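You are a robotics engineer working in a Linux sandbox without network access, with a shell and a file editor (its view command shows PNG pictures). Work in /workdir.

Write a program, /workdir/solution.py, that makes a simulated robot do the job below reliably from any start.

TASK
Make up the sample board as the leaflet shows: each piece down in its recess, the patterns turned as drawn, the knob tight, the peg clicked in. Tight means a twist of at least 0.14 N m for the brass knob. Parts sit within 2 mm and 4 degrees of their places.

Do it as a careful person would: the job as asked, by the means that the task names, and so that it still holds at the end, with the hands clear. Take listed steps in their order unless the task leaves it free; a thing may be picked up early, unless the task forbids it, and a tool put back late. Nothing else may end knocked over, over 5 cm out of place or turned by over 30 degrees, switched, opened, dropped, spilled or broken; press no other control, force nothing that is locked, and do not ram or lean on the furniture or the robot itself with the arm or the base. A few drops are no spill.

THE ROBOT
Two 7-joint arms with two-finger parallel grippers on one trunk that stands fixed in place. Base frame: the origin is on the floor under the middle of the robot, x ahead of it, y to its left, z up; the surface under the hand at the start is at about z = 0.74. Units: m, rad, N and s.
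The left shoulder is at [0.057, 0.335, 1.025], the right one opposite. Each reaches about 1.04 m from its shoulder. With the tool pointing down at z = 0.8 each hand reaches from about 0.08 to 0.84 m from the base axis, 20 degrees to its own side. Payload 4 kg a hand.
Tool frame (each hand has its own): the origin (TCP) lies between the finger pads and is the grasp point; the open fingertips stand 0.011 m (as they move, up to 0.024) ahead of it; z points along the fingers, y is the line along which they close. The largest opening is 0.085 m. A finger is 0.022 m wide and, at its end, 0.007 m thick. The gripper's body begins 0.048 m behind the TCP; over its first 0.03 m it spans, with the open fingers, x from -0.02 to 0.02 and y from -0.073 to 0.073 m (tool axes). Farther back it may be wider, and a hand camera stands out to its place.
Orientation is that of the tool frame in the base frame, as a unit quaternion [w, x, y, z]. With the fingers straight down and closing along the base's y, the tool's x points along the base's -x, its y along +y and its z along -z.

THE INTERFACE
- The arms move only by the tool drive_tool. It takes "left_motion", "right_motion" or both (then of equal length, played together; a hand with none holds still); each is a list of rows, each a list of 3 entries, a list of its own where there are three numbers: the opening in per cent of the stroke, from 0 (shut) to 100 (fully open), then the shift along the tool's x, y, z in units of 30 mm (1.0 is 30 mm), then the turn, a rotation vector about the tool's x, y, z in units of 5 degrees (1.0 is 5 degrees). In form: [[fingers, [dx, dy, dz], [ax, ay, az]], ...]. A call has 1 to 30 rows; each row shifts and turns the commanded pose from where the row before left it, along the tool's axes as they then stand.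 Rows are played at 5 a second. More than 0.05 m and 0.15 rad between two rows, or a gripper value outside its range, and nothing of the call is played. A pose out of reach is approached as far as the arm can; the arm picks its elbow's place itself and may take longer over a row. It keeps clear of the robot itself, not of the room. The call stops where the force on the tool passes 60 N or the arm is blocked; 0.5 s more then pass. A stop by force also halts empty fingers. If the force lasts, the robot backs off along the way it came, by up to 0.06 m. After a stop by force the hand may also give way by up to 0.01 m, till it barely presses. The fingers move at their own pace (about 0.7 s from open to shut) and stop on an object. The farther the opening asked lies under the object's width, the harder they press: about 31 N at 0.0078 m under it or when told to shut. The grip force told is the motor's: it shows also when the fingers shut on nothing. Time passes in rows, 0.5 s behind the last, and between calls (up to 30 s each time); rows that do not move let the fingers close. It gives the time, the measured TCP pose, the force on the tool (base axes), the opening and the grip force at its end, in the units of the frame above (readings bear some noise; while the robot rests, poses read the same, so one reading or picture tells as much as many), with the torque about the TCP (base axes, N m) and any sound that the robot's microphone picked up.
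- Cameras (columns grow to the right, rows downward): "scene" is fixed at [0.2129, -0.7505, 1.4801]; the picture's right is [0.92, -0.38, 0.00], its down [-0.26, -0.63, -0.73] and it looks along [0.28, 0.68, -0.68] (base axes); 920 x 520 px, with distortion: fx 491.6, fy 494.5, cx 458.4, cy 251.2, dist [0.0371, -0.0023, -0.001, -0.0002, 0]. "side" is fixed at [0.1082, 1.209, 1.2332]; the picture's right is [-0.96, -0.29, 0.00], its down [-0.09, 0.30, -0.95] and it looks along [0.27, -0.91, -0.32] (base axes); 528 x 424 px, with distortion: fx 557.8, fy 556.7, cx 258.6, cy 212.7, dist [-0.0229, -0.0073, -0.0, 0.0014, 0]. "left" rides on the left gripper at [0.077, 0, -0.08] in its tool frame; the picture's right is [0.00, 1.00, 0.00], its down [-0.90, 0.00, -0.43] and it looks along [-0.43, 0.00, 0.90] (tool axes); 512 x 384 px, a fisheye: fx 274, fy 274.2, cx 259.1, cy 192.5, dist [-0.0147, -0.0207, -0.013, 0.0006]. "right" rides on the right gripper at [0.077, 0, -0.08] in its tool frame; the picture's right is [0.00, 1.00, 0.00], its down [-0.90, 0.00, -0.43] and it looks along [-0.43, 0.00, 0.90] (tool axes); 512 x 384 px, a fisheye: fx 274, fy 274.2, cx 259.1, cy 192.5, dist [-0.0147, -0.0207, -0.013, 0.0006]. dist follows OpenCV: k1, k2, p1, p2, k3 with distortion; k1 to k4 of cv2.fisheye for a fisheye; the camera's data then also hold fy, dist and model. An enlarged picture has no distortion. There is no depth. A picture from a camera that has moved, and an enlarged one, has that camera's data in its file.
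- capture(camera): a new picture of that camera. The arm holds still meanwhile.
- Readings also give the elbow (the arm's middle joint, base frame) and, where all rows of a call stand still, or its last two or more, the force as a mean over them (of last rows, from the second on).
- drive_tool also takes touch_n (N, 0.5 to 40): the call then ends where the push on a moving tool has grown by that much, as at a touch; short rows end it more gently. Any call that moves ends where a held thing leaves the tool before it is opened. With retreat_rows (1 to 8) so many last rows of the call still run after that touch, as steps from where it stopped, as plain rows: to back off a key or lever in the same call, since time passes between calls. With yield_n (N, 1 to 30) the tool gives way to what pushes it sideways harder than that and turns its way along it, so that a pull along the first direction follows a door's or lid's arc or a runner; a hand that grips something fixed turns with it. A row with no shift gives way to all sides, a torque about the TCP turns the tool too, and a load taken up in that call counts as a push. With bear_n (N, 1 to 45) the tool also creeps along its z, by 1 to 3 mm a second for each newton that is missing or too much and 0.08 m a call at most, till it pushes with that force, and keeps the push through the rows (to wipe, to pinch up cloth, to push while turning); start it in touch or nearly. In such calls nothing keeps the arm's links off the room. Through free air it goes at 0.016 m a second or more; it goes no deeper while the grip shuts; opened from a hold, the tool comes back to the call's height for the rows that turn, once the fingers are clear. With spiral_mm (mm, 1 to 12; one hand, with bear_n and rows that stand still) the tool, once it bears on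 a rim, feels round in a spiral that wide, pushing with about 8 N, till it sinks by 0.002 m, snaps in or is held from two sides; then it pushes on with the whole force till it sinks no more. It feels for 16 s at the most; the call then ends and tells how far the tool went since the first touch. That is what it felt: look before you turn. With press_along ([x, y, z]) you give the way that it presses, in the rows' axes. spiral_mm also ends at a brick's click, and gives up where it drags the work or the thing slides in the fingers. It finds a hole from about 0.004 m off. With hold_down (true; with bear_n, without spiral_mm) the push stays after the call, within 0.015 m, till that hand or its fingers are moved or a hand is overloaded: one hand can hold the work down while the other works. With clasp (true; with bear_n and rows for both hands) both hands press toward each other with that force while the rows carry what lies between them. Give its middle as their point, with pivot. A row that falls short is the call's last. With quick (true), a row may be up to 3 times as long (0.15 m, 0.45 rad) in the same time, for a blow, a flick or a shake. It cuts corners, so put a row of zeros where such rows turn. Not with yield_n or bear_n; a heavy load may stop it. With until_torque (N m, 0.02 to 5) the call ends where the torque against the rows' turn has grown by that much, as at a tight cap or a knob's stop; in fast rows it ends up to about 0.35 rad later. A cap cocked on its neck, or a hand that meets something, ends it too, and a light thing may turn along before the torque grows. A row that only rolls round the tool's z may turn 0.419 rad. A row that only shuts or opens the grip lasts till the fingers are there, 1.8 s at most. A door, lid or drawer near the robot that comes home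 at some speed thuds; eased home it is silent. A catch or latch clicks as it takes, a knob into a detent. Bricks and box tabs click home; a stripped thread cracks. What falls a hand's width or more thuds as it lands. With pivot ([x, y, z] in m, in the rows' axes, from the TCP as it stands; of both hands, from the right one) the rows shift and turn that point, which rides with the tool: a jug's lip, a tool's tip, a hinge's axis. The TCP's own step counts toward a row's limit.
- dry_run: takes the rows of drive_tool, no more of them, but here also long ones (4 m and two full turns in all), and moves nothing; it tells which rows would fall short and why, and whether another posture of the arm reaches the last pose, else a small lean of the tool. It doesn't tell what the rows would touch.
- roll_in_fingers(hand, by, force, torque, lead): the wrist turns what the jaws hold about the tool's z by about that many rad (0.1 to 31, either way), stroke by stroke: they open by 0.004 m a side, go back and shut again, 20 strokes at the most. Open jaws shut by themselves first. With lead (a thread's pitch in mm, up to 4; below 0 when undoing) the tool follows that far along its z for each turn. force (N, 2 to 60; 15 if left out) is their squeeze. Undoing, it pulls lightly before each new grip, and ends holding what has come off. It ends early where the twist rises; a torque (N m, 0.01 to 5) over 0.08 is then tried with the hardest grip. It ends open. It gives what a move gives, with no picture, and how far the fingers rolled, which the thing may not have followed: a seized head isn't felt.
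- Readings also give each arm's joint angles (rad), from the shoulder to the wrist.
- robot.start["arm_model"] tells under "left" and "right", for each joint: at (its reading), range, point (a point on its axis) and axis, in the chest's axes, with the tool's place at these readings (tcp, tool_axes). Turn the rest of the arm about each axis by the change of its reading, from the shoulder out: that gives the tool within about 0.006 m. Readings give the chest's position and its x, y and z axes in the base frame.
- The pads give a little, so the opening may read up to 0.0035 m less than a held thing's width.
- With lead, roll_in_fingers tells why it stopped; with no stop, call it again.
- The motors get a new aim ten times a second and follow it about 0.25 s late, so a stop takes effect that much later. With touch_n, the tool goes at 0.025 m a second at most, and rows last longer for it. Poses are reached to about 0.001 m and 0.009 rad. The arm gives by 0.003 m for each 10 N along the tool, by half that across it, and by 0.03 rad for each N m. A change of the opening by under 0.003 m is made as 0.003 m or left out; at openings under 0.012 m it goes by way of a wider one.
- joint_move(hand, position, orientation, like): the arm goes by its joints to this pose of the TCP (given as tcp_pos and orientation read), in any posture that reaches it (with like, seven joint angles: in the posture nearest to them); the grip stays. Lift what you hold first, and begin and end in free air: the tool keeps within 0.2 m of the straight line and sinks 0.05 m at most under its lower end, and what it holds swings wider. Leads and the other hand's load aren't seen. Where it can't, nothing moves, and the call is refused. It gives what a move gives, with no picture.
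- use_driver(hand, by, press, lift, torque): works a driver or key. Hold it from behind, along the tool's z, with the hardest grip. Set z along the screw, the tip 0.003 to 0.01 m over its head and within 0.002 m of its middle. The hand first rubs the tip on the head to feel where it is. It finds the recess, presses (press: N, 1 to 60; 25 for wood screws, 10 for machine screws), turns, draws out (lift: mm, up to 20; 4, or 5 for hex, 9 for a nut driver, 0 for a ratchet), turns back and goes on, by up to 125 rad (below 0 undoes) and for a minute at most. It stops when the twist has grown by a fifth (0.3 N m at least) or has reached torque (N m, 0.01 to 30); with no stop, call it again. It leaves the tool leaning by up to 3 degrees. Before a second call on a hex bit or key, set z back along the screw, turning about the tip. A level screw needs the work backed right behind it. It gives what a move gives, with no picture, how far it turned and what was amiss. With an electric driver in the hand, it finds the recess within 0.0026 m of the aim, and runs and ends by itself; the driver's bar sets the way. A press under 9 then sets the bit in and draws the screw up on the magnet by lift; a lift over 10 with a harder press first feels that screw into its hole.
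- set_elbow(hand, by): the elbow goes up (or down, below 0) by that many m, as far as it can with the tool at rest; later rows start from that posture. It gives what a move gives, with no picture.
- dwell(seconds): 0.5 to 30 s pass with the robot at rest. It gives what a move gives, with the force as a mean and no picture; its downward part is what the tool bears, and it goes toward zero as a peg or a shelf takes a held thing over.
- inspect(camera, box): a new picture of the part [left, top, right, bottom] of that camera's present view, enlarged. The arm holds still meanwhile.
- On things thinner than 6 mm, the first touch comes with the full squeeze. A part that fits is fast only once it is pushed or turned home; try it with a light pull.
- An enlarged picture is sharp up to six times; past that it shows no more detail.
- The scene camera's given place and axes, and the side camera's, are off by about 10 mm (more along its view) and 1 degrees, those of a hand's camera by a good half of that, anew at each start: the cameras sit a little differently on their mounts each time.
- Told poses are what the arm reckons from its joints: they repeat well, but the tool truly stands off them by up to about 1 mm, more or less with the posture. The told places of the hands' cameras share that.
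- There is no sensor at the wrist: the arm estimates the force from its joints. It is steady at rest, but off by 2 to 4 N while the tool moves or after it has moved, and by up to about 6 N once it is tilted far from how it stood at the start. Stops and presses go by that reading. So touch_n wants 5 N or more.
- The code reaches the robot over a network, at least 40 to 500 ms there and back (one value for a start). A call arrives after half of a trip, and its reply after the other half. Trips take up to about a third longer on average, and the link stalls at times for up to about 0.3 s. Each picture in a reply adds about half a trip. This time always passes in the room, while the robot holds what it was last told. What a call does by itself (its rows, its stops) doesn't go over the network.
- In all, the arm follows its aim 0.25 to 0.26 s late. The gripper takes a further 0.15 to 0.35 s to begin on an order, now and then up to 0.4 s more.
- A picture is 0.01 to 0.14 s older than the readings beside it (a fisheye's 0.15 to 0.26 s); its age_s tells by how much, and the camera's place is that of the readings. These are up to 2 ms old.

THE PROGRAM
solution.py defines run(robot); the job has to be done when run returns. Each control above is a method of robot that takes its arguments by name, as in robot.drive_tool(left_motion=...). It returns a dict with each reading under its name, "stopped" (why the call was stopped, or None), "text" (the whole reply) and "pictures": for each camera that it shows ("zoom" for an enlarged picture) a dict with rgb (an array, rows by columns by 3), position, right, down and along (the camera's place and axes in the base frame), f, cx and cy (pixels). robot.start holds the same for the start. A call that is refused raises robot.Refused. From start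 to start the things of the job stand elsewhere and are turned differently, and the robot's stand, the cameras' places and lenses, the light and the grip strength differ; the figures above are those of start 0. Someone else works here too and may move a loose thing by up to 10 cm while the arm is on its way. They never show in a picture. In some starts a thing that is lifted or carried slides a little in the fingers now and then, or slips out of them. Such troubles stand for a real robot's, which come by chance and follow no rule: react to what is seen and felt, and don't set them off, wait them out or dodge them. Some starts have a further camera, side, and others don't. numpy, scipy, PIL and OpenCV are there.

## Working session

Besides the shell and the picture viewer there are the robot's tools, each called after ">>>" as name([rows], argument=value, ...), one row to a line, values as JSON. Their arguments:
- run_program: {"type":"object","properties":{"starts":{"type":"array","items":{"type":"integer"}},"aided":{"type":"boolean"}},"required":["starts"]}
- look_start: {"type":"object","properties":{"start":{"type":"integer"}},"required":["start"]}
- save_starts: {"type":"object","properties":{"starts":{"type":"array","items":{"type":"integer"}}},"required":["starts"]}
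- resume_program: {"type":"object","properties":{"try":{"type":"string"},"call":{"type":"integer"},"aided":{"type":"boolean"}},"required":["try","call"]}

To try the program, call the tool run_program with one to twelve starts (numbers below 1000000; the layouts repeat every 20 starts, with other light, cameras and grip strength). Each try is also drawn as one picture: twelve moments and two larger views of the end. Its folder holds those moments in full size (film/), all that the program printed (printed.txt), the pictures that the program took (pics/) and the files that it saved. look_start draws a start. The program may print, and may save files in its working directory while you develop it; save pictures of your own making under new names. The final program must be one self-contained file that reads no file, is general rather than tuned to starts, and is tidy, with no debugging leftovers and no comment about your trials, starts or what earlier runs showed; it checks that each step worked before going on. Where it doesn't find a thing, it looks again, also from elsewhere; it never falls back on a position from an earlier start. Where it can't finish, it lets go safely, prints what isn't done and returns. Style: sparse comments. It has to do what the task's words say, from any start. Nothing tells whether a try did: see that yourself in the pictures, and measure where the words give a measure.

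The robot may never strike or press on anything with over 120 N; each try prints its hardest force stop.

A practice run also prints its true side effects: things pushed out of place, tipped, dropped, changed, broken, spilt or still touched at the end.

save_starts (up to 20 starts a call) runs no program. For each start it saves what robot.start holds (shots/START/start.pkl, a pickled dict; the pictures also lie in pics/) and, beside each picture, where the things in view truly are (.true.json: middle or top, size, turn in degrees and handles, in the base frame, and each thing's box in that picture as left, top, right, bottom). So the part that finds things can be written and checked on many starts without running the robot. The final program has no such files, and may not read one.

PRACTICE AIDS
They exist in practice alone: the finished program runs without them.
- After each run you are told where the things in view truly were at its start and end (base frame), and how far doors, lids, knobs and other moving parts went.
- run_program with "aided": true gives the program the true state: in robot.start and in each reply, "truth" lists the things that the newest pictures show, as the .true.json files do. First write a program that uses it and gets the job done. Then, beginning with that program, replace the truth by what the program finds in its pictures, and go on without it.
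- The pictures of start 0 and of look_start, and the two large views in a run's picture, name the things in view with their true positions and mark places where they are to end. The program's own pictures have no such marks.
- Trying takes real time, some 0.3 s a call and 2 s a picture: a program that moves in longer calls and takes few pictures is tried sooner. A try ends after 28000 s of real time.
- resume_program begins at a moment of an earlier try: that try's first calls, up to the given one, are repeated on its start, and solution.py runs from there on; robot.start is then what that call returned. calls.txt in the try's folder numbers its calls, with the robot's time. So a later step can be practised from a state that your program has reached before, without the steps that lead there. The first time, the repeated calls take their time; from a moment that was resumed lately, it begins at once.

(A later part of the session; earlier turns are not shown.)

```bash
cd /workdir/dev && cat p4_find.py
```

```text
# ---------------------------------------------------------------- what lies where

class Part:
    def __init__(self, kind, T):
        self.kind, self.shape, self.T = kind, SHAPES[kind], T
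        self.flat = isinstance(self.shape, Slab)

    @property
    def place(self):
        return self.T[:3, 3]

    @property
    def face_up(self):
        return self.flat and tilt(self.T) < 50 * DEG

    def shows_in(self, views):
        """Whether the part's colours, and its pattern's turn, are seen where it is thought to be."""
        seen = identify(self.shape, self.T, views, self.kind) if self.face_up else self
        return seen is not None and seen.kind == self.kind and np.allclose(seen.T, self.T)

    def echoes(self, other, views):
        """Whether the two parts would look the same in all the views."""
        rays = [[unit(apply(part.T, part.shape.corners) - view.eye) for part in (self, other)] for view in views]
        return all(norm(a[:, None] - b).min(1).max() < 0.012 for a, b in rays)


def placed(parts):
    return [(part.shape, part.T) for part in parts]


class Plan:
    """The table as seen from straight above, pieced together from several views."""
    step = 1.5 * MM

    def __init__(self, views, frame, half_x, half_y):
        self.frame, self.points = frame, raster(frame, half_x, half_y, self.step)
        self.lab, self.seen = mosaic(views, self.points)
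        self.chroma = norm(self.lab[..., 1:])
        self.half = int(np.hypot(*self.seen.shape)) // 2

    def turned(self, image, yaw):
        R = turn(yaw * Z)[:2, :2]
        M = np.c_[R, np.array(self.seen.shape[::-1]) // 2 - R @ (self.half, self.half)]
        return cv2.warpAffine(np.float32(image), M, (2 * self.half + 1,) * 2, flags=cv2.INTER_LINEAR | cv2.WARP_INVERSE_MAP)

    def pose_at(self, yaw, column, row):
        return self.frame @ turn(yaw * Z) @ shift((column - self.half) * self.step, (row - self.half) * self.step)

    def edges(self, yaws):
        """For each turn of the plan, the strength of the edges that run along its columns and along its rows."""
        valid = cv2.erode(np.uint8(self.seen), np.ones((7, 7), np.uint8))[..., None]
        gx, gy = (cv2.Scharr(cv2.GaussianBlur(self.lab, (0, 0), 0.7), -1, a, 1 - a, scale=1 / 32) * valid for a in (1, 0))
        tensor = np.dstack([(gx * gx - gy * gy).sum(2), 2 * (gx * gy).sum(2)])
        for yaw in np.array(yaws) * DEG:
            g = self.turned(tensor @ compass(2 * yaw)[:2], yaw)
            g = np.sign(g) / (1 + 2.2 / np.sqrt(np.abs(g) + 1e-6))
            yield (yaw, cv2.GaussianBlur(cv2.dilate(g, np.ones((1, 3))), (5, 1), 1),
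                   cv2.GaussianBlur(cv2.dilate(-g, np.ones((3, 1))), (1, 5), 1))

    def boards(self, yaws):
        """Places where edges follow the board's outline and recesses: (score, pose), the best first."""
        half = round(0.15 / self.step)
        lines = np.zeros((2, 2 * half + 1, 2 * half + 1), np.float32)
        for u, v, width, height in np.array(RECESSES + OUTLINE) * MM:
            (left, right), (low, high) = np.int32(np.round(
                (np.c_[[u, v]] + np.outer((width, height), (-0.5, 0.5))) / self.step + half))
            lines[0, low:high, [left, right]] = lines[1, [low, high], left:right] = 1
        found = []
        for yaw, *edges in self.edges(yaws):
            scores = [cv2.matchTemplate(np.maximum(e, 0), m, cv2.TM_CCOEFF) / m.sum() for e, m in zip(edges, lines)]
            _, score, _, (column, row) = cv2.minMaxLoc(sum(scores) / 2)
            found.append((score, self.pose_at(yaw, column + half, row + half)))
        return sorted(found, key=lambda f: -f[0])

    def rectangles(self, shapes):
        """Places where edges outline one of the shapes: (score, shape, pose), the best first."""
        found = []
        for yaw, ends, sides in self.edges(range(0, 180, 3)):
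            for shape in shapes:
                a, b = np.round(shape.size[:2] / self.step / 2).astype(int)
                end, side = cv2.blur(ends, (1, 2 * b - 1)), cv2.blur(sides, (2 * a - 1, 1))
                four = np.array([np.roll(end, a, 1), np.roll(end, -a, 1), np.roll(side, b, 0), np.roll(side, -b, 0)])
                score = (four.mean(0) + four.min(0)) / 2
                found += [(score[r, c], shape, self.pose_at(yaw, c, r)) for r, c in peaks_of(score, 0.45 if a > 5 * b else 0.3, 11)]
        kept = []
        for score, shape, T in sorted(found, key=lambda f: -f[0]):
            if not any(norm(K[:3, 3] - T[:3, 3]) < 0.02 and (s is shape or best > score + 0.15) for best, s, K in kept):
                kept.append((score, shape, T))
        return kept

    def blobs(self, radius, likely):
        """Places of a likely colour that differ from their surroundings all round, the plainest first."""
        r = radius / self.step
        relief = norm(cv2.morphologyEx(self.lab, cv2.MORPH_GRADIENT, np.ones((3, 3))))
        look = cv2.GaussianBlur(np.dstack([self.lab, relief]), (0, 0), r / 8)
        score = np.min([norm(look - np.roll(look, np.int32(r * compass(a)[:2]), (0, 1)))
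                        for a in np.arange(0, 360, 15) * DEG], axis=0)
        score *= cv2.erode(np.uint8(self.seen), np.ones((21, 21))) * likely(look)
        return [self.points[spot] for spot in peaks_of(score, 5, 2 * int(r / 2) + 1)]


def peaks_of(score, least, apart):
    spots = np.argwhere((score > least) & (score == cv2.dilate(score, np.ones((apart, apart)))))
    return sorted(map(tuple, spots), key=lambda spot: -score[spot])


def identify(shape, T, views, expected=None):
    """The flat part of this shape whose colours lie at T, or None. The expected kind is judged more leniently."""
    def mismatch(kind, lab):
        leeway = 1.5 if kind == expected else 1
        lab = np.median([view.renders(lab) for view in views if view.sees(T[None, :3, 3])[0]] or [lab], axis=0)
        return norm((colour - lab) / (8, leeway * (3 + 0.05 * lab[2]), leeway * (3 + 0.16 * lab[2])))

    points = raster(shift(z=shape.size[2] / 2), *(shape.size[:2] / 2 - 3 * MM), 1.5 * MM)
    lab, seen = mosaic(views, apply(T, points))
    if seen.mean() < 0.4:
        return None
    lab, points = lab[seen], points[seen]
    kinds = [kind for kind in SHAPES if SHAPES[kind] is shape]
    colour = np.percentile(lab, 85 if kinds == [expected] else 50, axis=0)
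    if kinds == ["trim"]:
        # Brass mirrors the lamps and shows in any warm shade.
        return Part("trim", T) if colour[2] > 7 else None
    if shape is PAINT and expected:
        kinds = [expected]
    if shape is TILE:
        contrasts = []
        for angle in ANY_TURN:
            disc = norm(points - apply(turn(angle * DEG * Z), TILE.size / 2)) < TILE.size[0]
            contrasts.append(lab[disc, 2].mean() - lab[~disc, 2].mean() if 0.05 < disc.mean() < 0.95 else 0)
        kinds = ["white tile"]
        if max(contrasts) > (5 if expected == "patterned tile" else 8):
            kinds, T = ["patterned tile"], T @ turn(ANY_TURN[np.argmax(contrasts)] * DEG * Z)
    faces = [(kind, COLOURS[kind]) for kind in kinds] + ([("", BACKS[shape])] if shape in BACKS else [])
    kind, lab = min(faces, key=lambda face: mismatch(*face) - 0.7 * (face[0] == expected))
    return Part(kind, T) if kind and mismatch(kind, lab) < 3.2 else None


def paint_on(T, views):
    """Which paint sample lies exactly at T, or None. It is told by its sides, where the lamps leave no sheen."""
    pixels = []
    for view, out in itertools.product(views, (X, Y, -X, -Y)):
        side = apply(T, (out + np.linspace(-0.7, 0.7, 15)[:, None] * np.cross(Z, out)) * PAINT.size / 2)
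        if unit(view.eye - side.mean(0)) @ T[:3, :3] @ out > 0.25:
            pixels += list((sample(view.rgb, view.project(side)) * view.gain)[view.sees(side)])
    red, *others = np.median(pixels or [(1, 1, 1)], axis=0)
    off, kind = min((norm((others / (red + 1) - shares) / (0.13, 0.23)), kind) for kind, shares in PAINTS.items())
    return kind if off < 1.2 else None


def recognise(shape, T, views):
    """The flat part that lies face up exactly at T, or None."""
    kind = paint_on(T, views) if shape is PAINT else None
    return identify(shape, T, views, kind) if kind or shape is not PAINT else None


def identify_fallen(kind, T, views):
    """The flat part at T, with its front told from its back by their tints; None if it does not look like one."""
    def tint(lab):
        return np.divide(lab[1:], lab[0] + 16)

    shape, vote = SHAPES[kind], 0
    upper = np.abs(T[2, :3]).argmax()
    top = block(*[(-3, 3)] * 3) + np.eye(3)[upper] * np.sign(T[2, upper]) * shape.size / 2
    if np.median(mosaic(views, apply(T, top))[0][:, 0]) < 47 or shape is PAINT and paint_on(T, views) != kind:
        return None
    for view in views if shape in BACKS else ():
        side = unit(view.eye - T[:3, 3]) @ T[:3, 2]
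        face = raster(T @ shift(z=np.sign(side) * shape.size[2] / 2), *(shape.size[:2] / 2 - 6 * MM), 2 * MM)
        seen = tint(np.median(sample(view.lab(), view.project(face)), axis=(0, 1)))
        vote += side ** 3 * (norm(seen - tint(BACKS[shape])) - min(norm(seen - tint(COLOURS[kind])), 0.2))
    part = Part(kind, T @ DOWN if (vote or T[2, 2]) < 0 else T)
    return recognise(shape, part.T, views) if part.face_up else part


def stances(kind):
    """The turns in which a part may have come to rest."""
    if kind in LYING:
        leans, spins = ((25, 45), (55, 24), (LYING[kind], 15), (120, 24), (150, 45)), (0,)
        level = [turn(yaw * DEG * Z) @ end for yaw in range(0, 90, 18 if kind == "peg" else 90) for end in (np.eye(4), DOWN)]
    else:
        leans, spins = ((25, 20), (50, 15), (70, 15), (90, 14)), (0,) if SHAPES[kind] is TILE else (0, 90)
        level = [turn(yaw * DEG * Z) for yaw in range(0, 180, 8)]
    return level + [turn(yaw * DEG * Z) @ turn(-lean * DEG * Y) @ turn(spin * DEG * Z)
                    for lean, step in leans for yaw in range(0, 360, step) for spin in spins]


def jiggled(T, by, angle):
    return [T] + [T @ shift(0, y) @ turn(a * Z) for y in (-by, by) for a in (-angle, angle)]


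class Bench:
    """What is known of the table: the board, the mats, the leaflet and the parts."""

    def __init__(self, board):
        self.board, self.mats, self.leaflet = board, [], []
        self.loose, self.fitted = [], []

    @property
    def table(self):
        return self.board[2, 3] - BOARD_HEIGHT

    def parts(self, but=None):
        return [part for part in self.loose + self.fitted if part is not but]

    def solids(self, but=None):
        fixed = [(BOARD, self.board), (STUD, self.board @ STUD_PLACE)] + self.mats + self.leaflet
        return fixed + placed(self.parts(but))

    def on_board(self, part):
        return bool((np.abs(apply(inv(self.board), part.place))[:2] < BOARD.size[:2] / 2).all())

    def floor(self, points, parts=()):
        """The height of what lies under each point."""
        board = BOARD.heights(self.board, points) - RECESS_DEPTH * RIMS.contain(apply(inv(self.board), points))
        others = [shape.heights(T, points) for shape, T in self.mats + placed(parts)]
        return np.max([board] + others, axis=0).clip(self.table)

    def rests(self, shape, T, parts):
        """The poses in which a slab could lie still at about T."""
        under = raster(shift(*T[:3, 3]) @ turn(heading(T[:3, 0]) * Z), *(shape.size[:2] / 2 - 2 * MM), 2 * MM).reshape(-1, 3)
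        under[:, 2] = self.floor(under, [p for p in parts if norm(p.place - T[:3, 3]) < 0.13])
        planes = ConvexHull(np.vstack([under, under * (1, 1, 0)])).equations
        planes = planes[planes[:, 2] > 0.5]
        probes = T[:3, 3] + np.array([0 * X] + [6 * MM * compass(a) for a in np.arange(0, 360, 45) * DEG])
        tops = -(probes[:, :2] @ planes[:, :2].T + planes[:, 3]) / planes[:, 2]
        poses = []
        for index in tops.argmin(1):
            up = planes[index, :3]
            if all(up @ P[:3, 2] < np.cos(4 * DEG) for P in poses):
                P = nudged(T, np.r_[0, 0, tops[0, index] + shape.size[2] / 2 / up[2] - T[2, 3], swing(T[:3, 2], up)])
                poses.append(P)
        return poses

    def settle(self, shape, guesses, views, parts):
        """The pose of a slab that lies near the guesses; one in which it could rest is preferred."""
        T, support = best_fit(shape, guesses, views)
        resting = best_fit(shape, self.rests(shape, T, parts), views, (4, 3, 2), slack=RESTING)
        return resting if resting[1] > support - 0.12 else (T, support - 0.12)

    def marks(self):
        """The edges by which the board is known: its outline and the recesses that are still empty."""
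        filled = [apply(inv(self.board), part.place)[:2] / MM for part in self.fitted]
        return Rims([r for r in RECESSES if all(norm(place - r[:2]) > 10 for place in filled)], OUTLINE)

    def find_board(self, view, span, angle):
        """Seeks the board within a span and an angle of where it was; returns its pose in this view and its support."""
        matches = Plan([view], self.board, span + 0.15, span + 0.15).boards(range(-angle, angle + 1, 2))
        slack = (0.02, 0.02, 1 * MM, 0.004, 0.004, 0.1) if self.fitted else (0.02, 0.02, 0.02, 0.02, 0.02, 0.1)
        fits = [fit(self.marks(), T, [view], (6, 4, 3, 2, 1.5, 1), slack,
                    [(part.shape, T @ inv(self.board) @ part.T) for part in self.fitted]) for _, T in matches[:3]]
        return max(fits, key=lambda f: f[1])

    def move_board(self, seen):
        board = shift(*seen[:2, 3], self.board[2, 3]) @ turn(heading(seen[:3, 0]) * Z)
        if norm(apply(board, BOARD.corners) - apply(self.board, BOARD.corners)).max() > 4 * MM:
            for part in filter(self.on_board, self.parts()):
                part.T = board @ inv(self.board) @ part.T
            self.board = board

    def find_leaflet(self, plan, views):
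        paper = (plan.chroma < 14) & (plan.lab[..., 0] > 52) & (apply(inv(self.board), plan.points)[..., 1] > 0.13)
        width = round(LEAFLET.size[0] / plan.step)
        template = np.pad(np.ones((14, width), np.float32), ((14, 0), (30, 30)), constant_values=-1)
        matches = []
        for yaw in np.arange(-30, 31, 2) * DEG:
            _, score, _, (c, r) = cv2.minMaxLoc(cv2.matchTemplate(plan.turned(paper, yaw), template, cv2.TM_CCORR))
            matches.append((score / (14 * width), plan.pose_at(yaw, c + 30 + width / 2, r + 14)))
        score, foot = max(matches, key=lambda m: m[0])
        if score > 0.4:
            guess = foot @ shift(z=-14 * MM) @ turn(60 * DEG * X) @ shift(y=LEAFLET.size[1] / 2)
            self.leaflet = [(LEAFLET, fit(LEAFLET, guess, views, (16, 10, 6, 4), LEVEL)[0])]

    def find_mats(self, plan, boards):
        beside = np.min([BOARD.distance(apply(inv(T), plan.points)) for T in boards], axis=0) > 8 * MM
        grey = np.uint8(plan.seen & beside & (plan.chroma < 11) & (abs(plan.lab[..., 0] - 43) < 15))
        count, labels, stats, _ = cv2.connectedComponentsWithStats(cv2.morphologyEx(grey, cv2.MORPH_OPEN, np.ones((7, 7))))
        self.mats = []
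        for label in range(1, count):
            if stats[label, cv2.CC_STAT_AREA] * plan.step ** 2 < 0.025:
                continue
            points = plan.points[labels == label][::3]
            boxes = [(np.percentile(apply(turn(-yaw * Z), points)[:, :2], (0.7, 99.3), axis=0), yaw)
                     for yaw in np.arange(0, 90, 0.5) * DEG]
            box, yaw = min(boxes, key=lambda b: np.ptp(b[0], axis=0).sum())
            size = np.ptp(box, axis=0) / MM + 12
            if 200 < size.min() and size.max() < 360:
                T = turn(yaw * Z) @ shift(*box.mean(0), self.table + MAT_HEIGHT / 2)
                self.mats.append((Slab(*size, MAT_HEIGHT / MM, spacing=0.01), T))

    def taken(self, shape, T, parts, margin=-1 * MM):
        """Whether the shape would lie within one of the parts, or behind the leaflet."""
        middle = apply(T, np.vstack([np.zeros(3), 0.5 * slab(*shape.size / MM)]))
        for sheet, S in self.leaflet:
            x, _, z = apply(inv(S), (*T[:2, 3], self.table))
            if z < 0 and abs(x) < sheet.size[0] / 2:
                return True
        return any(p.shape.distance(apply(inv(p.T), middle)).min() < margin for p in parts)

    def nearest(self, views, place):
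        seeing = [v for v in views if v.sees(place[None])[0]
                  and not any(sheet.hides(apply(inv(S), v.eye), apply(inv(S), [place]))[0] for sheet, S in self.leaflet)]
        return sorted(seeing or views, key=lambda v: norm(v.eye - place))[:5]

    def refind(self, part, view):
        """Brings a loose part's pose up to date, or forgets the part if it is no longer there."""
        others = self.parts(but=part)
        if part.face_up:
            T, support = self.settle(part.shape, [part.T], [view], others)
        else:
            T, support = best_fit(part.shape, [part.T], [view], slack=(0.01, 0.01, 1 * MM, 0.03, 0.03, 0.1))
        note(' refind', support, (T - part.T)[:3, 3] / MM, tilt(part.T) / DEG, tilt(T) / DEG); keep(fit=T)  #D
        part.T, doubles = T, self.fitted + [other for other in others if other.kind == part.kind]
        if support < 0.45 or not part.shows_in([view]) or self.taken(part.shape, T, doubles, -3 * MM):
            self.loose.remove(part)
        return part in self.loose

    def board_in(self, view, others=()):
        """The board's pose as this view shows it, and its support."""
        T, support = fit(self.marks(), self.board, [view], (4, 3, 2, 1.5, 1, 1), (3 * MM, 3 * MM, 1 * MM, 0.004, 0.004, 0.01),
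                         list(others) + placed(self.parts()))
        note(' board', support, (T - self.board)[:3, 3] / MM, rotvec(T @ inv(self.board)) / MM); keep(board=T)  #D
        return T, support

    def missing(self):
        kinds = [kind for step in STEPS for kind, *_ in step]
        for part in self.parts():
            kinds.remove(part.kind)
        return kinds

    def find_slabs(self, plans, views):
        """Forgets the flat parts that are gone and adds those of the missing ones that the views show."""
        for part in self.loose[:]:
            seeing = [v for v in views if v.sees(apply(part.T, part.shape.corners)).all()]
            if seeing and not part.shows_in(seeing):
                self.loose.remove(part)
        known, found = self.parts(), []
        shapes = {SHAPES[kind] for kind in self.missing() if kind not in LYING}
        for score, shape, T in itertools.chain(*(plan.rectangles(shapes) for plan in plans if shapes)):
            T = T @ shift(z=-6 * MM)
            if not self.taken(shape, T, known) and identify(shape, T, views):
                near = self.nearest(views, T[:3, 3])
                guesses = [T] if score > 0.7 and shape.size[0] < 0.1 else jiggled(T, 4 * MM, 3 * DEG)
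                T, support = self.settle(shape, guesses, near, known)
                part = recognise(shape, T, near)
                stacked = any(p.shape.heights(p.T, T[None, :3, 3])[0] for p in known)
                least = 0.63 if stacked else 0.55 if shape is SHAPES["trim"] else max(0.35, 0.8 - score)
                if part and support > least and T[2, 3] > self.table and not any(part.echoes(p, near) for p in known):
                    found.append((support + score, part))
        for _, part in sorted(found, key=lambda f: -f[0]):
            if part.kind in self.missing() and not self.taken(part.shape, part.T, self.parts()):
                note('  found', part.kind, part.place / MM, tilt(part.T) / DEG)  #D
                self.loose.append(part)

    def find_in_any_stance(self, kind, place, views, span=0.02):
        """The part near a place, however it has come to rest, and its support; or None and 0."""
        shape, known = SHAPES[kind], self.parts()
        under = self.floor(raster(shift(*place), span, span, 5 * MM).reshape(-1, 3), known)
        floors = np.unique(np.percentile(under, (5, 50, 95), method="nearest").round(3))
        scans = [scan(shape, shift(*place[:2], floor - lowest([(shape, T)])) @ T, views, span)
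                 for floor in floors for T in stances(kind)]
        starts = (T for T, _ in sorted(scans, key=lambda s: -s[1]) if not self.taken(shape, T, known, -3 * MM))
        fits = [fit(shape, T, views, (5, 4, 3, 2.5, 2, 1.5, 1.5, 1.2)) for T in itertools.islice(starts, 12)]
        for T, support in sorted(fits, key=lambda f: -f[1]):
            sunk = max(0, self.table - lowest([(shape, T)]))
            T = shift(z=sunk) @ T
            part = Part(kind, T) if kind in LYING else identify_fallen(kind, T, views)
            if part and part.kind == kind and sunk < 7 * MM and not self.taken(shape, T, known, -3 * MM):
                return part, support
        return None, 0.0

    def leads(self, kind, plan, views):
        """Where the knob, the peg or a fallen part may be, the likeliest place first."""
        tests = {"peg": lambda lab: lab[..., 0] < 30, "knob": lambda lab: lab[..., 2] > 12}
        places = plan.blobs(0.032 if kind in LYING else 0.045, tests.get(kind, lambda lab: lab[..., 0] > 20))
        places = [p for p in places if not self.taken(STUD, shift(*p), self.loose, 10 * MM)]
        places.sort(key=lambda p: self.taken(STUD, shift(*p), self.fitted, 3 * MM) or p[0] < self.board[0, 3] - 0.2)
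        fits = []
        for rank, place in enumerate(places[:12]):
            near = self.nearest(views, place)
            part, support = self.find_in_any_stance(kind, place, near)
            if part:
                fits.append((part, support - 0.04 * min(rank, 6) + 0.08 * min(len(near), 3)))
        fits.sort(key=lambda f: -f[1])
        note('  leads', kind, [(p.place / MM, round(tilt(p.T) / DEG), round(float(s), 2)) for p, s in fits])  #D
        return [part.place for part, _ in fits[:3]]
```

```bash
cd /workdir/dev && cat p5_hand.py p6_plan.py
```

```text
# ---------------------------------------------------------------- the arms

UPPER_ARM, FOREARM, WRIST_TO_TCP = 0.4208, 0.3143, 0.3095
ROLL_LIMIT = np.pi + 0.12


class Trouble(Exception):
    """A step did not work out; `place` is where things may now lie otherwise than thought."""

    def __init__(self, message, place=None):
        super().__init__(message)
        self.place = place


def tool_pose(place, facing, lean=(0, 0, 0)):
    """The tool pointing down with its camera toward the heading `facing`, then leant by a rotation vector."""
    return shift(*place) @ turn(lean) @ turn((facing + np.pi) * Z) @ DOWN


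def lean_and_facing(T):
    lean = swing(-Z, T[:3, 2])
    return lean, heading(turn(-lean)[:3, :3] @ T[:3, 0])


class Hand:
    def __init__(self, robot, name):
        self.robot, self.name = robot, name
        self.side = 1 if name == "left" else -1
        self.shoulder = np.add(robot.start["chest position"], robot.start["arm_model"][name]["point"][1])
        self.rest = np.array([0.3, 0.21 * self.side, -0.02])
        self.correction, self.greys = np.eye(4), [[BOARD_GREY] * 3]
        self.part, self.hold, self.grasp, self.tried = None, None, None, []
        self.biases, self.heard, self.parked = [np.zeros(3)], "", False
        self.read(robot.start)
        self.aim, self.width = self.at, STROKE

    def read(self, reply):
        w, x, y, z = reply[f"{self.name}_orientation"]
        self.reading = pose(Rotation.from_quat([x, y, z, w]).as_matrix(), reply[f"{self.name}_tcp_pos"])
        self.at = nudged(self.reading, np.r_[0, 0, 0, np.mean(self.biases, axis=0)])
        self.opening = reply[f"{self.name}_opening"]
        self.force = np.array(reply[f"{self.name}_force"])
        self.heard += str(reply.get("heard") or "")
        self.joints = np.array(reply[f"{self.name}_joint angles"])
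        self.last_joint = -self.side * self.joints[6]

    def solids(self, tool):
        held = [(self.part.shape, tool @ self.grasp)] if self.part else []
        return hand_solids(tool, self.opening if self.part else self.width) + held

    def posture(self, T):
        """Stretch of the arm, bend of the wrist, roll of the last joint and twist of the forearm, with the elbow up."""
        arm = apply(T, -WRIST_TO_TCP * Z) - self.shoulder
        stretch, out = norm(arm), unit(arm)
        up = unit(Z - out[2] * out)
        cos = np.clip((stretch ** 2 + FOREARM ** 2 - UPPER_ARM ** 2) / (2 * stretch * FOREARM), -1, 1)
        sin = np.sqrt(1 - cos ** 2)
        forearm = (cos * out - sin * up) @ T[:3, :3]
        twist = np.arctan2(compass(heading(out) + np.pi / 2) @ T[:3, 2], -(sin * out + cos * up) @ T[:3, 2])
        return stretch, np.arccos(np.clip(forearm[2], -1, 1)), heading(forearm), twist

    def strain(self, T):
        """0 for an easy pose, infinite for one out of reach."""
        stretch, bend, roll, twist = self.posture(T)
        mirrored = apply(T, [-WRIST_TO_TCP * Z, 0 * Z]) * (1, -1, 1)
        from_other_arm = min((mirrored - self.shoulder) @ unit(self.side * np.cross(self.rest, Z)))
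        if not (0.27 < stretch < 0.722 and 0.2 < bend < 1.95 and abs(twist) < 1.2 and from_other_arm > 0.26):
            return np.inf
        across = self.side * mirrored[0, 1]
        return (max(0, stretch - 0.69) / 0.03 + max(0, abs(roll) - 2.6) / 0.5 + max(0, across - 0.15) / 0.04
                + max(0, 0.5 - bend, bend - 1.75) / 0.2 + twist ** 2)

    def route(self, goals, step=0.045, spin=0.14):
        """Poses row by row through the goals, turning the way round that the last joint allows."""
        poses, start = [], self.aim
        roll = self.last_joint + wrap(self.posture(start)[2] - self.last_joint)
        for goal in goals:
            (lean0, facing0), (lean1, facing1) = lean_and_facing(start), lean_and_facing(goal)
            way = goal[:3, 3] - start[:3, 3]
            if poses and np.allclose(goal, start):
                continue

            def between(t, turned):
                return tool_pose(start[:3, 3] + t * way, facing0 + turned, lean0 + t * (lean1 - lean0))

            options = []
            for sweep in wrap(facing1 - facing0) + np.array([0, 2, -2]) * np.pi:
                rolls = np.unwrap([roll] + [self.posture(between(t, t * sweep))[2] for t in np.linspace(0, 1, 9)])
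                beyond = abs(rolls[-1]) > (ROLL_LIMIT + 0.25 if abs(sweep) < 0.3 and norm(way[:2]) < 0.06 else np.pi)
                options.append((beyond, abs(sweep), sweep, rolls[-1]))
            _, _, sweep, roll = min(options)
            leaning = norm(lean1 - lean0)
            n = int(max(norm(way) / step, leaning / (0.7 * spin))) + 1
            blended = np.clip(sweep, -(n * spin - leaning), n * spin - leaning)
            rolling = int(np.ceil(abs(sweep - blended) / (2.7 * spin)))
            steps = [(1 / n, blended / n)] * n
            steps[n // 2:n // 2] = [(0, (sweep - blended) / max(rolling, 1))] * rolling
            poses += [between(t, turned) for t, turned in np.cumsum(steps, axis=0)]
            start = goal
        return poses

    def rows(self, poses):
        steps = [inv(a) @ b for a, b in zip([self.aim] + poses, poses)]
        percent = float(min(100 * self.width / STROKE, 100))
        return [[percent, (s[:3, 3] / 0.03).round(6).tolist(), (rotvec(s) / (5 * DEG)).round(6).tolist()] for s in steps]

    def play(self, poses, **options):
        """Drives through the poses and returns the last reply."""
        for first in range(0, len(poses), 30):
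            chunk = poses[first:first + 30]
            reply = self.robot.drive_tool(**{f"{self.name}_motion": self.rows(chunk)}, **options)
            self.read(reply)
            miss = np.r_[self.at[:3, 3] - chunk[-1][:3, 3], rotvec(self.at @ inv(chunk[-1]))]
            short, free = reply["stopped"] or not self.is_at(chunk[-1]), norm(self.force) < 8
            # Rows add to the commanded pose, about which the reached pose scatters and from which a load bends it.
            self.aim = self.at if reply["stopped"] or short and free else nudged(chunk[-1], 0.3 * free * miss)
            if self.part and self.opening < self.hold.width - 5.5 * MM:
                lost, self.part = self.part, None
                raise Trouble(f"the {lost.kind} slipped out of the fingers", apply(self.at, self.grasp[:3, 3]))
            if short:
                break
        return reply

    def is_at(self, T):
        miss = inv(T) @ self.at
        return norm(miss[:3, 3]) < 4 * MM and norm(rotvec(miss)) < 0.04

    def move(self, *goals):
        """Goes through the goals to the last, leaving out one on the way if it is out of reach."""
        for _ in range(3):
            reply = self.play(self.route(goals) + [goals[-1]])
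            if self.is_at(goals[-1]):
                return
            note('  short', self.name, (self.at - goals[-1])[:3, 3] / MM, rotvec(inv(goals[-1]) @ self.at) / DEG, reply['stopped'], np.array(reply[self.name + '_joint angles']), np.array(self.posture(self.at)) * 100)  #D
            if reply["stopped"]:
                break
            beyond_nearest = np.argmin([norm((T - self.at)[:3, 3]).round(3) for T in goals[::-1]])
            goals = goals[-max(beyond_nearest, 1):]
        raise Trouble(f"the {self.name} hand was held up on its way", self.at[:3, 3])

    def unwind(self):
        """Takes an arm that has wound itself up toward its joints' ends high up and into the plain posture."""
        if np.abs(self.joints[[0, 2, 4]]).max() < 2.2 and self.joints[5] > 0:
            return
        note('UNWIND', self.name, self.joints)  #D
        high = self.within_reach(shift(z=max(0, self.shoulder[2] - 0.04 - self.aim[2, 3])) @ self.aim)
        # With the upper arm upright, the joints change over while the tool hardly moves.
        goal = self.within_reach(tool_pose(high[:3, 3], lean_and_facing(high)[1]), 0.42)
        self.play(self.route([high, goal]))
        x, y, z, w = Rotation.from_matrix(goal[:3, :3]).as_quat().tolist()
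        self.read(self.robot.joint_move(hand=self.name, position=goal[:3, 3].tolist(), orientation=[w, x, y, z],
                                        like=[0, 0.2, 0, 1.9, 0, 1.0, -self.side * float(self.posture(goal)[2])]))
        self.aim = self.at
        note(' unwound', self.joints)  #D

    def feel(self, *goals, force=5.0, step=2 * MM):
        """Goes through the goals until something is touched; tells whether it was."""
        return bool(self.play(self.route(goals, step, 0.03), touch_n=force)["stopped"])

    def feel_round(self, force):
        """Rubs what is held in a small spiral until it sinks in."""
        self.play([self.aim] * 2, bear_n=force, spiral_mm=2.5)
        self.aim = self.at

    def grip(self, width):
        self.width = float(np.clip(width, 0, STROKE))
        self.play([self.aim] * 2)

    def let_go(self):
        spare, self.part = 6 * MM if self.part.flat else 12 * MM, None
        self.grip(self.opening + spare)

    def roll(self, turns, torque):
        """Screws what is between the fingers, on or off; tells whether the twist rose to the torque."""
        reply = self.robot.roll_in_fingers(hand=self.name, by=2 * np.pi * turns, lead=float(np.sign(turns)), torque=torque)
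        self.read(reply)
        self.aim, self.width = self.at, self.opening
        return "torque asked" in (reply["stopped"] or "")

    def camera(self, tool):
        return tool @ MOUNT @ self.correction

    def look(self, point, radius):
        """An enlarged picture of what lies within the radius about a point."""
        wide = View(self.robot.start["pictures"][self.name])
        local = apply(inv(self.camera(self.at)), point)
        middle, half = wide.pixels(local), min(wide.f * np.arctan(radius / norm(local)), wide.extent[1] / 2)
        middle = np.clip(middle, half, wide.extent - half)
        box = [int(v) for v in np.r_[middle - half, middle + half]]
        picture = self.robot.inspect(camera=self.name, box=box)["pictures"]["zoom"]
        view = View(picture, BOARD_GREY / np.median(np.vstack(self.greys), axis=0))
        # The camera's axes are told more finely than the tool's.
        view.tool = pose(view.T[:3, :3] @ MOUNT[:3, :3].T, self.at[:3, 3])
        self.biases.append(rotvec(view.tool @ inv(self.reading)))
        view.T, view.blockers = self.camera(view.tool), hand_solids(view.tool, self.opening)
        return view

    def within_reach(self, T, reach=0.705):
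        """The pose, drawn toward the shoulder as far as need be."""
        inward = unit((self.shoulder - T[:3, 3]) * (1, 1, 0))
        for _ in range(120):
            if self.posture(T)[0] < reach:
                break
            T = shift(*0.005 * inward) @ T
        return T

    def over(self, place, roll):
        """The tool upright at a place, its last joint at the given roll."""
        return self.within_reach(tool_pose(place, heading(place - self.shoulder) + roll))

    def rise(self, by):
        self.move(self.within_reach(shift(z=by) @ self.aim, 0.728))


# ---------------------------------------------------------------- ways to hold and to place

PICK_SPARES, PLACE_SPARES = (16, 10, 6), (5,)


class Hold:
    """A way to grip a part: the tool's pose in the part's frame.

    The tool is turned `about` the part's z and leans by `lean` (degrees) about the line between the pads,
    which passes through `pinch`. The fingertips end at `tips` from there, along the tool's x and z (mm)."""

    def __init__(self, about, lean, width, pinch, tips, cost, final):
        self.T = (turn(about * DEG * Z) @ shift(*np.array(pinch) * MM) @ turn(lean * DEG * Y) @ DOWN
                  @ shift(tips[0] * MM, 0, tips[1] * MM - tip_length(width)))
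        self.lean, self.width, self.cost, self.final = lean, width, cost, final

    def squared(self, grasp):
        """A part's pose in the tool's frame once the pads have centred it and lined it up."""
        return nudged(grasp, np.r_[0, -grasp[1, 3], 0, swing(grasp[:3, :3] @ self.T[:3, 1], Y)])


def flat_holds(shape):
    """The steep holds among them serve to turn a fallen part face up, a quarter turn at a time."""
    length, width, height = shape.size
    leans = (0, 10, -10, 20, -20, 33, -33, 45, -45, 90, -90, 135, -135)
    for about, (along, across) in zip(ANY_TURN, ((length, width), (width, length)) * 2):
        for lean, off in itertools.product(leans if across < 0.075 else (), (0, 1, -1)):
            final = abs(lean) <= 20
            level = height / MM / 2 - (6 if final else 9) + 11 * abs(np.sin(lean * DEG))
            pinch = (off * max(9, along / MM / 8) - 5 * np.sign(lean), 0, level * np.sign(90 - abs(lean)))
            yield Hold(about, lean, across, pinch, (0, 0), min(abs(lean) / 10, 2.5) + abs(off), final)


def round_holds(kind):
    """The steep holds among them serve to stand a part up, a quarter turn at a time."""
    for leans, width, height, (aside, ahead), cost in ROUND_HOLDS[kind]:
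        for lean, about in itertools.product({*leans, *np.negative(leans)}, range(0, 360, 90 if width == 16 else 30)):
            # The peg is put in only with its foot in the camera's sight.
            final = lean in (0, -15)
            yield Hold(about, lean, width * MM, (0, 0, height), (np.sign(lean) * aside, ahead), cost, final)


# Leans, width, height of the pinch, fingertips, cost.
ROUND_HOLDS = {
    "knob": [((0, 25, 35, 45, 60, 85), 32, 6, (0, 7.5), 0), ((135, 180), 18, -12, (2, 5.5), 0)],
    "peg": [((0, 82), 24, 16, (0, 8), 0), ((15,), 24, 16, (0, 8), 1.5), ((30, 40, 50), 24, 16, (-3.5, 6), 0),
            ((40, 50), 24, 16, (-3.5, 4), 5), ((60, 82, 105), 16, -6, (0, 5), 1), ((135, 180), 16, -13, (6, 4), 0)],
}
HOLDS = {kind: list(round_holds(kind) if kind in ROUND_HOLDS else flat_holds(SHAPES[kind])) for kind in SHAPES}


class Slot:
    def __init__(self, kind, u, v, turns):
        self.kind, self.part, self.adoptions = kind, None, 0
        height = -SHAPES[kind].corners[:, 2].min() - (0 if kind == "knob" else RECESS_DEPTH)
        self.seats = [shift(u * MM, v * MM, height) @ turn(angle * DEG * Z) for angle in turns]


def backed(tool, by):
    return tool @ shift(z=-by)


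def crowding(bench, part, tool, width, spares):
    """How tight it is round the open fingers (0 for roomy, infinite for no room), and the opening to use."""
    near = [(s, T) for s, T in bench.solids(part) if s is LEAFLET or s.distance(apply(inv(T), tool[:3, 3])) < 0.2]
    options = [(2 * (4 / side - 1) + 2 * (spares[0] / spare - 1), side * MM, min(width + spare * MM, STROKE))
               for spare in spares for side in (4, 2.5, 1.2)]
    for cost, side, opening in sorted(options):
        poses = [shift(*side * compass(a * DEG)) @ tool for a in ANY_TURN] + [backed(tool, d) for d in (0.015, 0.05)]
        sweep = [hand_solids(T, opening) for T in poses] + [hand_solids(tool, width), [(PALM, shift(z=-5 * MM) @ tool)]]
        if all(lowest(solids) > bench.table + 0.2 * MM and gap(solids, near, MM) > 0.2 * MM for solids in sweep):
            return cost, opening
    return np.inf, STROKE


def cheapest(options, surcharge):
    """The option of least cost plus surcharge, working out as few surcharges as may be; None if all are infinite."""
    best, least = None, np.inf
    for option in sorted(options, key=lambda o: o[0]):
        if option[0] >= least:
            break
        total = option[0] + surcharge(*option[1:])
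        if total < least:
            best, least = option[1:], total
    return best


class Planner:
    """Chooses the next move toward filling one of some slots of one kind, with the bench as it is now."""

    def __init__(self, bench, hands, slots, daring=False):
        self.bench, self.hands, self.slots, self.kind, self.daring = bench, hands, slots, slots[0].kind, daring
        self.pick_cost, self.seatings = functools.cache(self.pick_cost), functools.cache(self.seatings)

    @staticmethod
    def effort(hand, tool):
        slant = np.pi - tilt(tool)
        if slant > 1 or abs(tool[2, 1]) > 0.6:
            return np.inf
        return hand.strain(tool) + 4 * slant ** 2 + (slant > 0.5 and min(hand.strain(shift(z=0.05) @ tool) / 2, 8))

    def grips(self, part):
        """The holds in which a hand can reach a part, with their costs."""
        for hand, hold in itertools.product(self.hands, HOLDS[part.kind]):
            cost = hold.cost + self.effort(hand, part.T @ hold.T) + 0.5 * hand.parked
            if cost < np.inf:
                yield cost, hand, hold

    def fresh_grips(self, part):
        """The same, with a surcharge on the hands and holds that have lately been tried."""
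        return [(cost + 3 * hand.tried.count(hold) + 0.5 * len(hand.tried), hand, hold)
                for cost, hand, hold in self.grips(part) if len(hand.tried) < 5 or self.daring]

    def pick_cost(self, part, hold):
        cost = crowding(self.bench, part, part.T @ hold.T, hold.width, PICK_SPARES)[0]
        return cost if cost < 4 or self.daring else np.inf

    def seatings(self, hand, hold):
        """The seats to which a hand can bring a part in this hold, with their costs."""
        tools = [(self.bench.board @ seat @ hold.T, slot, seat) for slot in self.slots for seat in slot.seats if hold.final]
        options = [(hand.strain(tool) + norm(tool[:3, 3] - hand.shoulder), slot, seat) for tool, slot, seat in tools]
        return [option for option in options if option[0] < np.inf]

    def lodged(self):
        """A loose part that lies in one of the slots: slot, part and seat; or None. No knob is pulled off its stud."""
        for slot, part in itertools.product(self.slots, self.bench.loose):
            for seat in slot.seats if part.kind == slot.kind else ():
                off = inv(self.bench.board @ seat) @ part.T
                on_stud = part.kind == "knob" and tilt(off) < 15 * DEG
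                sunk = off[2, 3] < 3.5 * MM and norm(rotvec(off)) < (5 if part.flat else 15) * DEG and slot.adoptions < 2
                if norm(off[:2, 3]) < 4 * MM and (on_stud or sunk):
                    return slot, part, seat
        return None

    def direct(self):
        """The easiest way to take a part straight to a slot: hand, part, hold, slot and seat; or None."""
        bench, options = self.bench, []
        for part in (p for p in bench.loose if p.kind == self.kind):
            for cost, hand, hold in self.fresh_grips(part):
                cost, roll = cost - 10 * bench.on_board(part), hand.posture(part.T @ hold.T)[2]
                options += [(cost + more + abs(hand.posture(bench.board @ seat @ hold.T)[2] - roll) / 10, hand, part, hold, slot, seat)
                            for more, slot, seat in self.seatings(hand, hold)]

        def surcharge(hand, part, hold, slot, seat):
            T, in_the_way = bench.board @ seat, placed(p for p in bench.loose if p is not part)
            if self.pick_cost(part, hold) == np.inf or gap([(part.shape, shift(z=6 * MM) @ T)], in_the_way) < MM:
                return np.inf
            return self.pick_cost(part, hold) + crowding(bench, part, T @ hold.T, hold.width, PLACE_SPARES)[0]
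        return cheapest(options, surcharge)

    def resting_places(self, part):
        """Roomy places on the mats, as parts in the stances worth having, with their costs."""
        bench = self.bench
        mats = [(T @ shift(z=MAT_HEIGHT / 2), mat.size[:2] / 2 - 0.05) for mat, T in bench.mats]
        beside = [(bench.board @ shift(u, 0, -BOARD_HEIGHT), (0.04, 0.08)) for u in (-0.28, 0.28)]
        spots = np.vstack([raster(T, *half, 0.04).reshape(-1, 3) for T, half in mats or beside])
        things = [(BOARD, bench.board)] + bench.leaflet + placed(bench.parts(but=part))
        room = np.min([s.distance(apply(inv(T), spots + 5 * MM * Z)) for s, T in things], axis=0) - norm(part.shape.size[:2]) / 2
        stances = [(0, np.eye(4))]
        if not part.flat:
            stances += [(20, turn(-LYING[part.kind] * DEG * Y) @ turn(a * DEG * Z)) for a in (0, 180)] + [(40, DOWN)]
        elif not part.face_up:
            stances += [(20, turn(-90 * DEG * Y) @ turn(a * DEG * Z)) for a in ANY_TURN]
        if STANCE: stances = [(0, turn(-STANCE[0] * DEG * Y) @ turn(a * DEG * Z)) for a in ANY_TURN]  #D
        turns = [(cost, turn(yaw * DEG * Z) @ T) for cost, T in stances for yaw in range(0, 360, 30)]
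        turns = [(cost, shift(z=-lowest([(part.shape, T)])) @ T) for cost, T in turns]
        return [(cost + 100 * max(0, 0.05 - free) + norm(spot - part.place), Part(part.kind, shift(*spot) @ T))
                for spot, free in zip(spots, room) if free > 5 * MM for cost, T in turns]

    def outlook(self, part, rest):
        """0 if the part can be fitted or righted next once it rests so, or is not wanted yet."""
        if part.kind != self.kind or tilt(rest.T) > 2:
            return 0
        useful = self.seatings if tilt(rest.T) < 0.5 else lambda _, hold: 30 < abs(hold.lean) < 50
        holds = {hold for cost, hand, hold in self.grips(rest)
                 if cost < 6.5 and abs((rest.T @ hold.T)[2, 1]) < 0.1 and useful(hand, hold)}
        return 0 if any(crowding(self.bench, part, rest.T @ h.T, h.width, PICK_SPARES)[0] < 2 for h in holds) else 50

    def detour(self, part, grips):
        """The best way to put a part down elsewhere: hand, hold and the part's pose there; or None."""
        places, outlook, options = self.resting_places(part), functools.cache(self.outlook), []
        for cost, hand, hold in grips:
            # Turned about its own axis, a round part lies down with the fingers on either side.
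            spin = turn((0 if part.flat else np.pi / 2 - heading(hold.T[:3, 1])) * Z)
            options += [(cost + more + self.effort(hand, rest.T @ spin @ hold.T), hand, hold, rest.T @ spin, rest)
                        for more, rest in places]

        def surcharge(hand, hold, T, rest):
            return outlook(part, rest) + crowding(self.bench, part, T @ hold.T, hold.width, (12,))[0]
        choice = cheapest(options, surcharge)
        return choice and choice[:3]

    def preparation(self):
        """A move that clears the way, stands the part up or brings it in reach: part, hand, hold and pose; or None."""
        loose = self.bench.loose
        wanted = [p for p in loose if p.kind == self.kind]
        fingers = [solid for p in wanted for _, _, hold in sorted(self.grips(p), key=lambda g: g[0])[:4]
                   for solid in hand_solids(p.T @ hold.T, hold.width + 12 * MM)]
        neighbours = [p for p in loose if gap(fingers, placed([p])) < 4 * MM]
        for part in dict.fromkeys([p for p in loose if self.bench.on_board(p)] + wanted + neighbours):
            groups = {}
            for grip in self.fresh_grips(part):
                groups.setdefault((grip[1], grip[2].lean), []).append((grip[0], *grip))
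            grips = [cheapest(group, lambda _, __, hold: self.pick_cost(part, hold)) for group in groups.values()]
            grips = [(cost + self.pick_cost(part, hold), hand, hold) for cost, hand, hold in filter(None, grips)]
            if choice := self.detour(part, grips):
                return part, *choice
        return None
```

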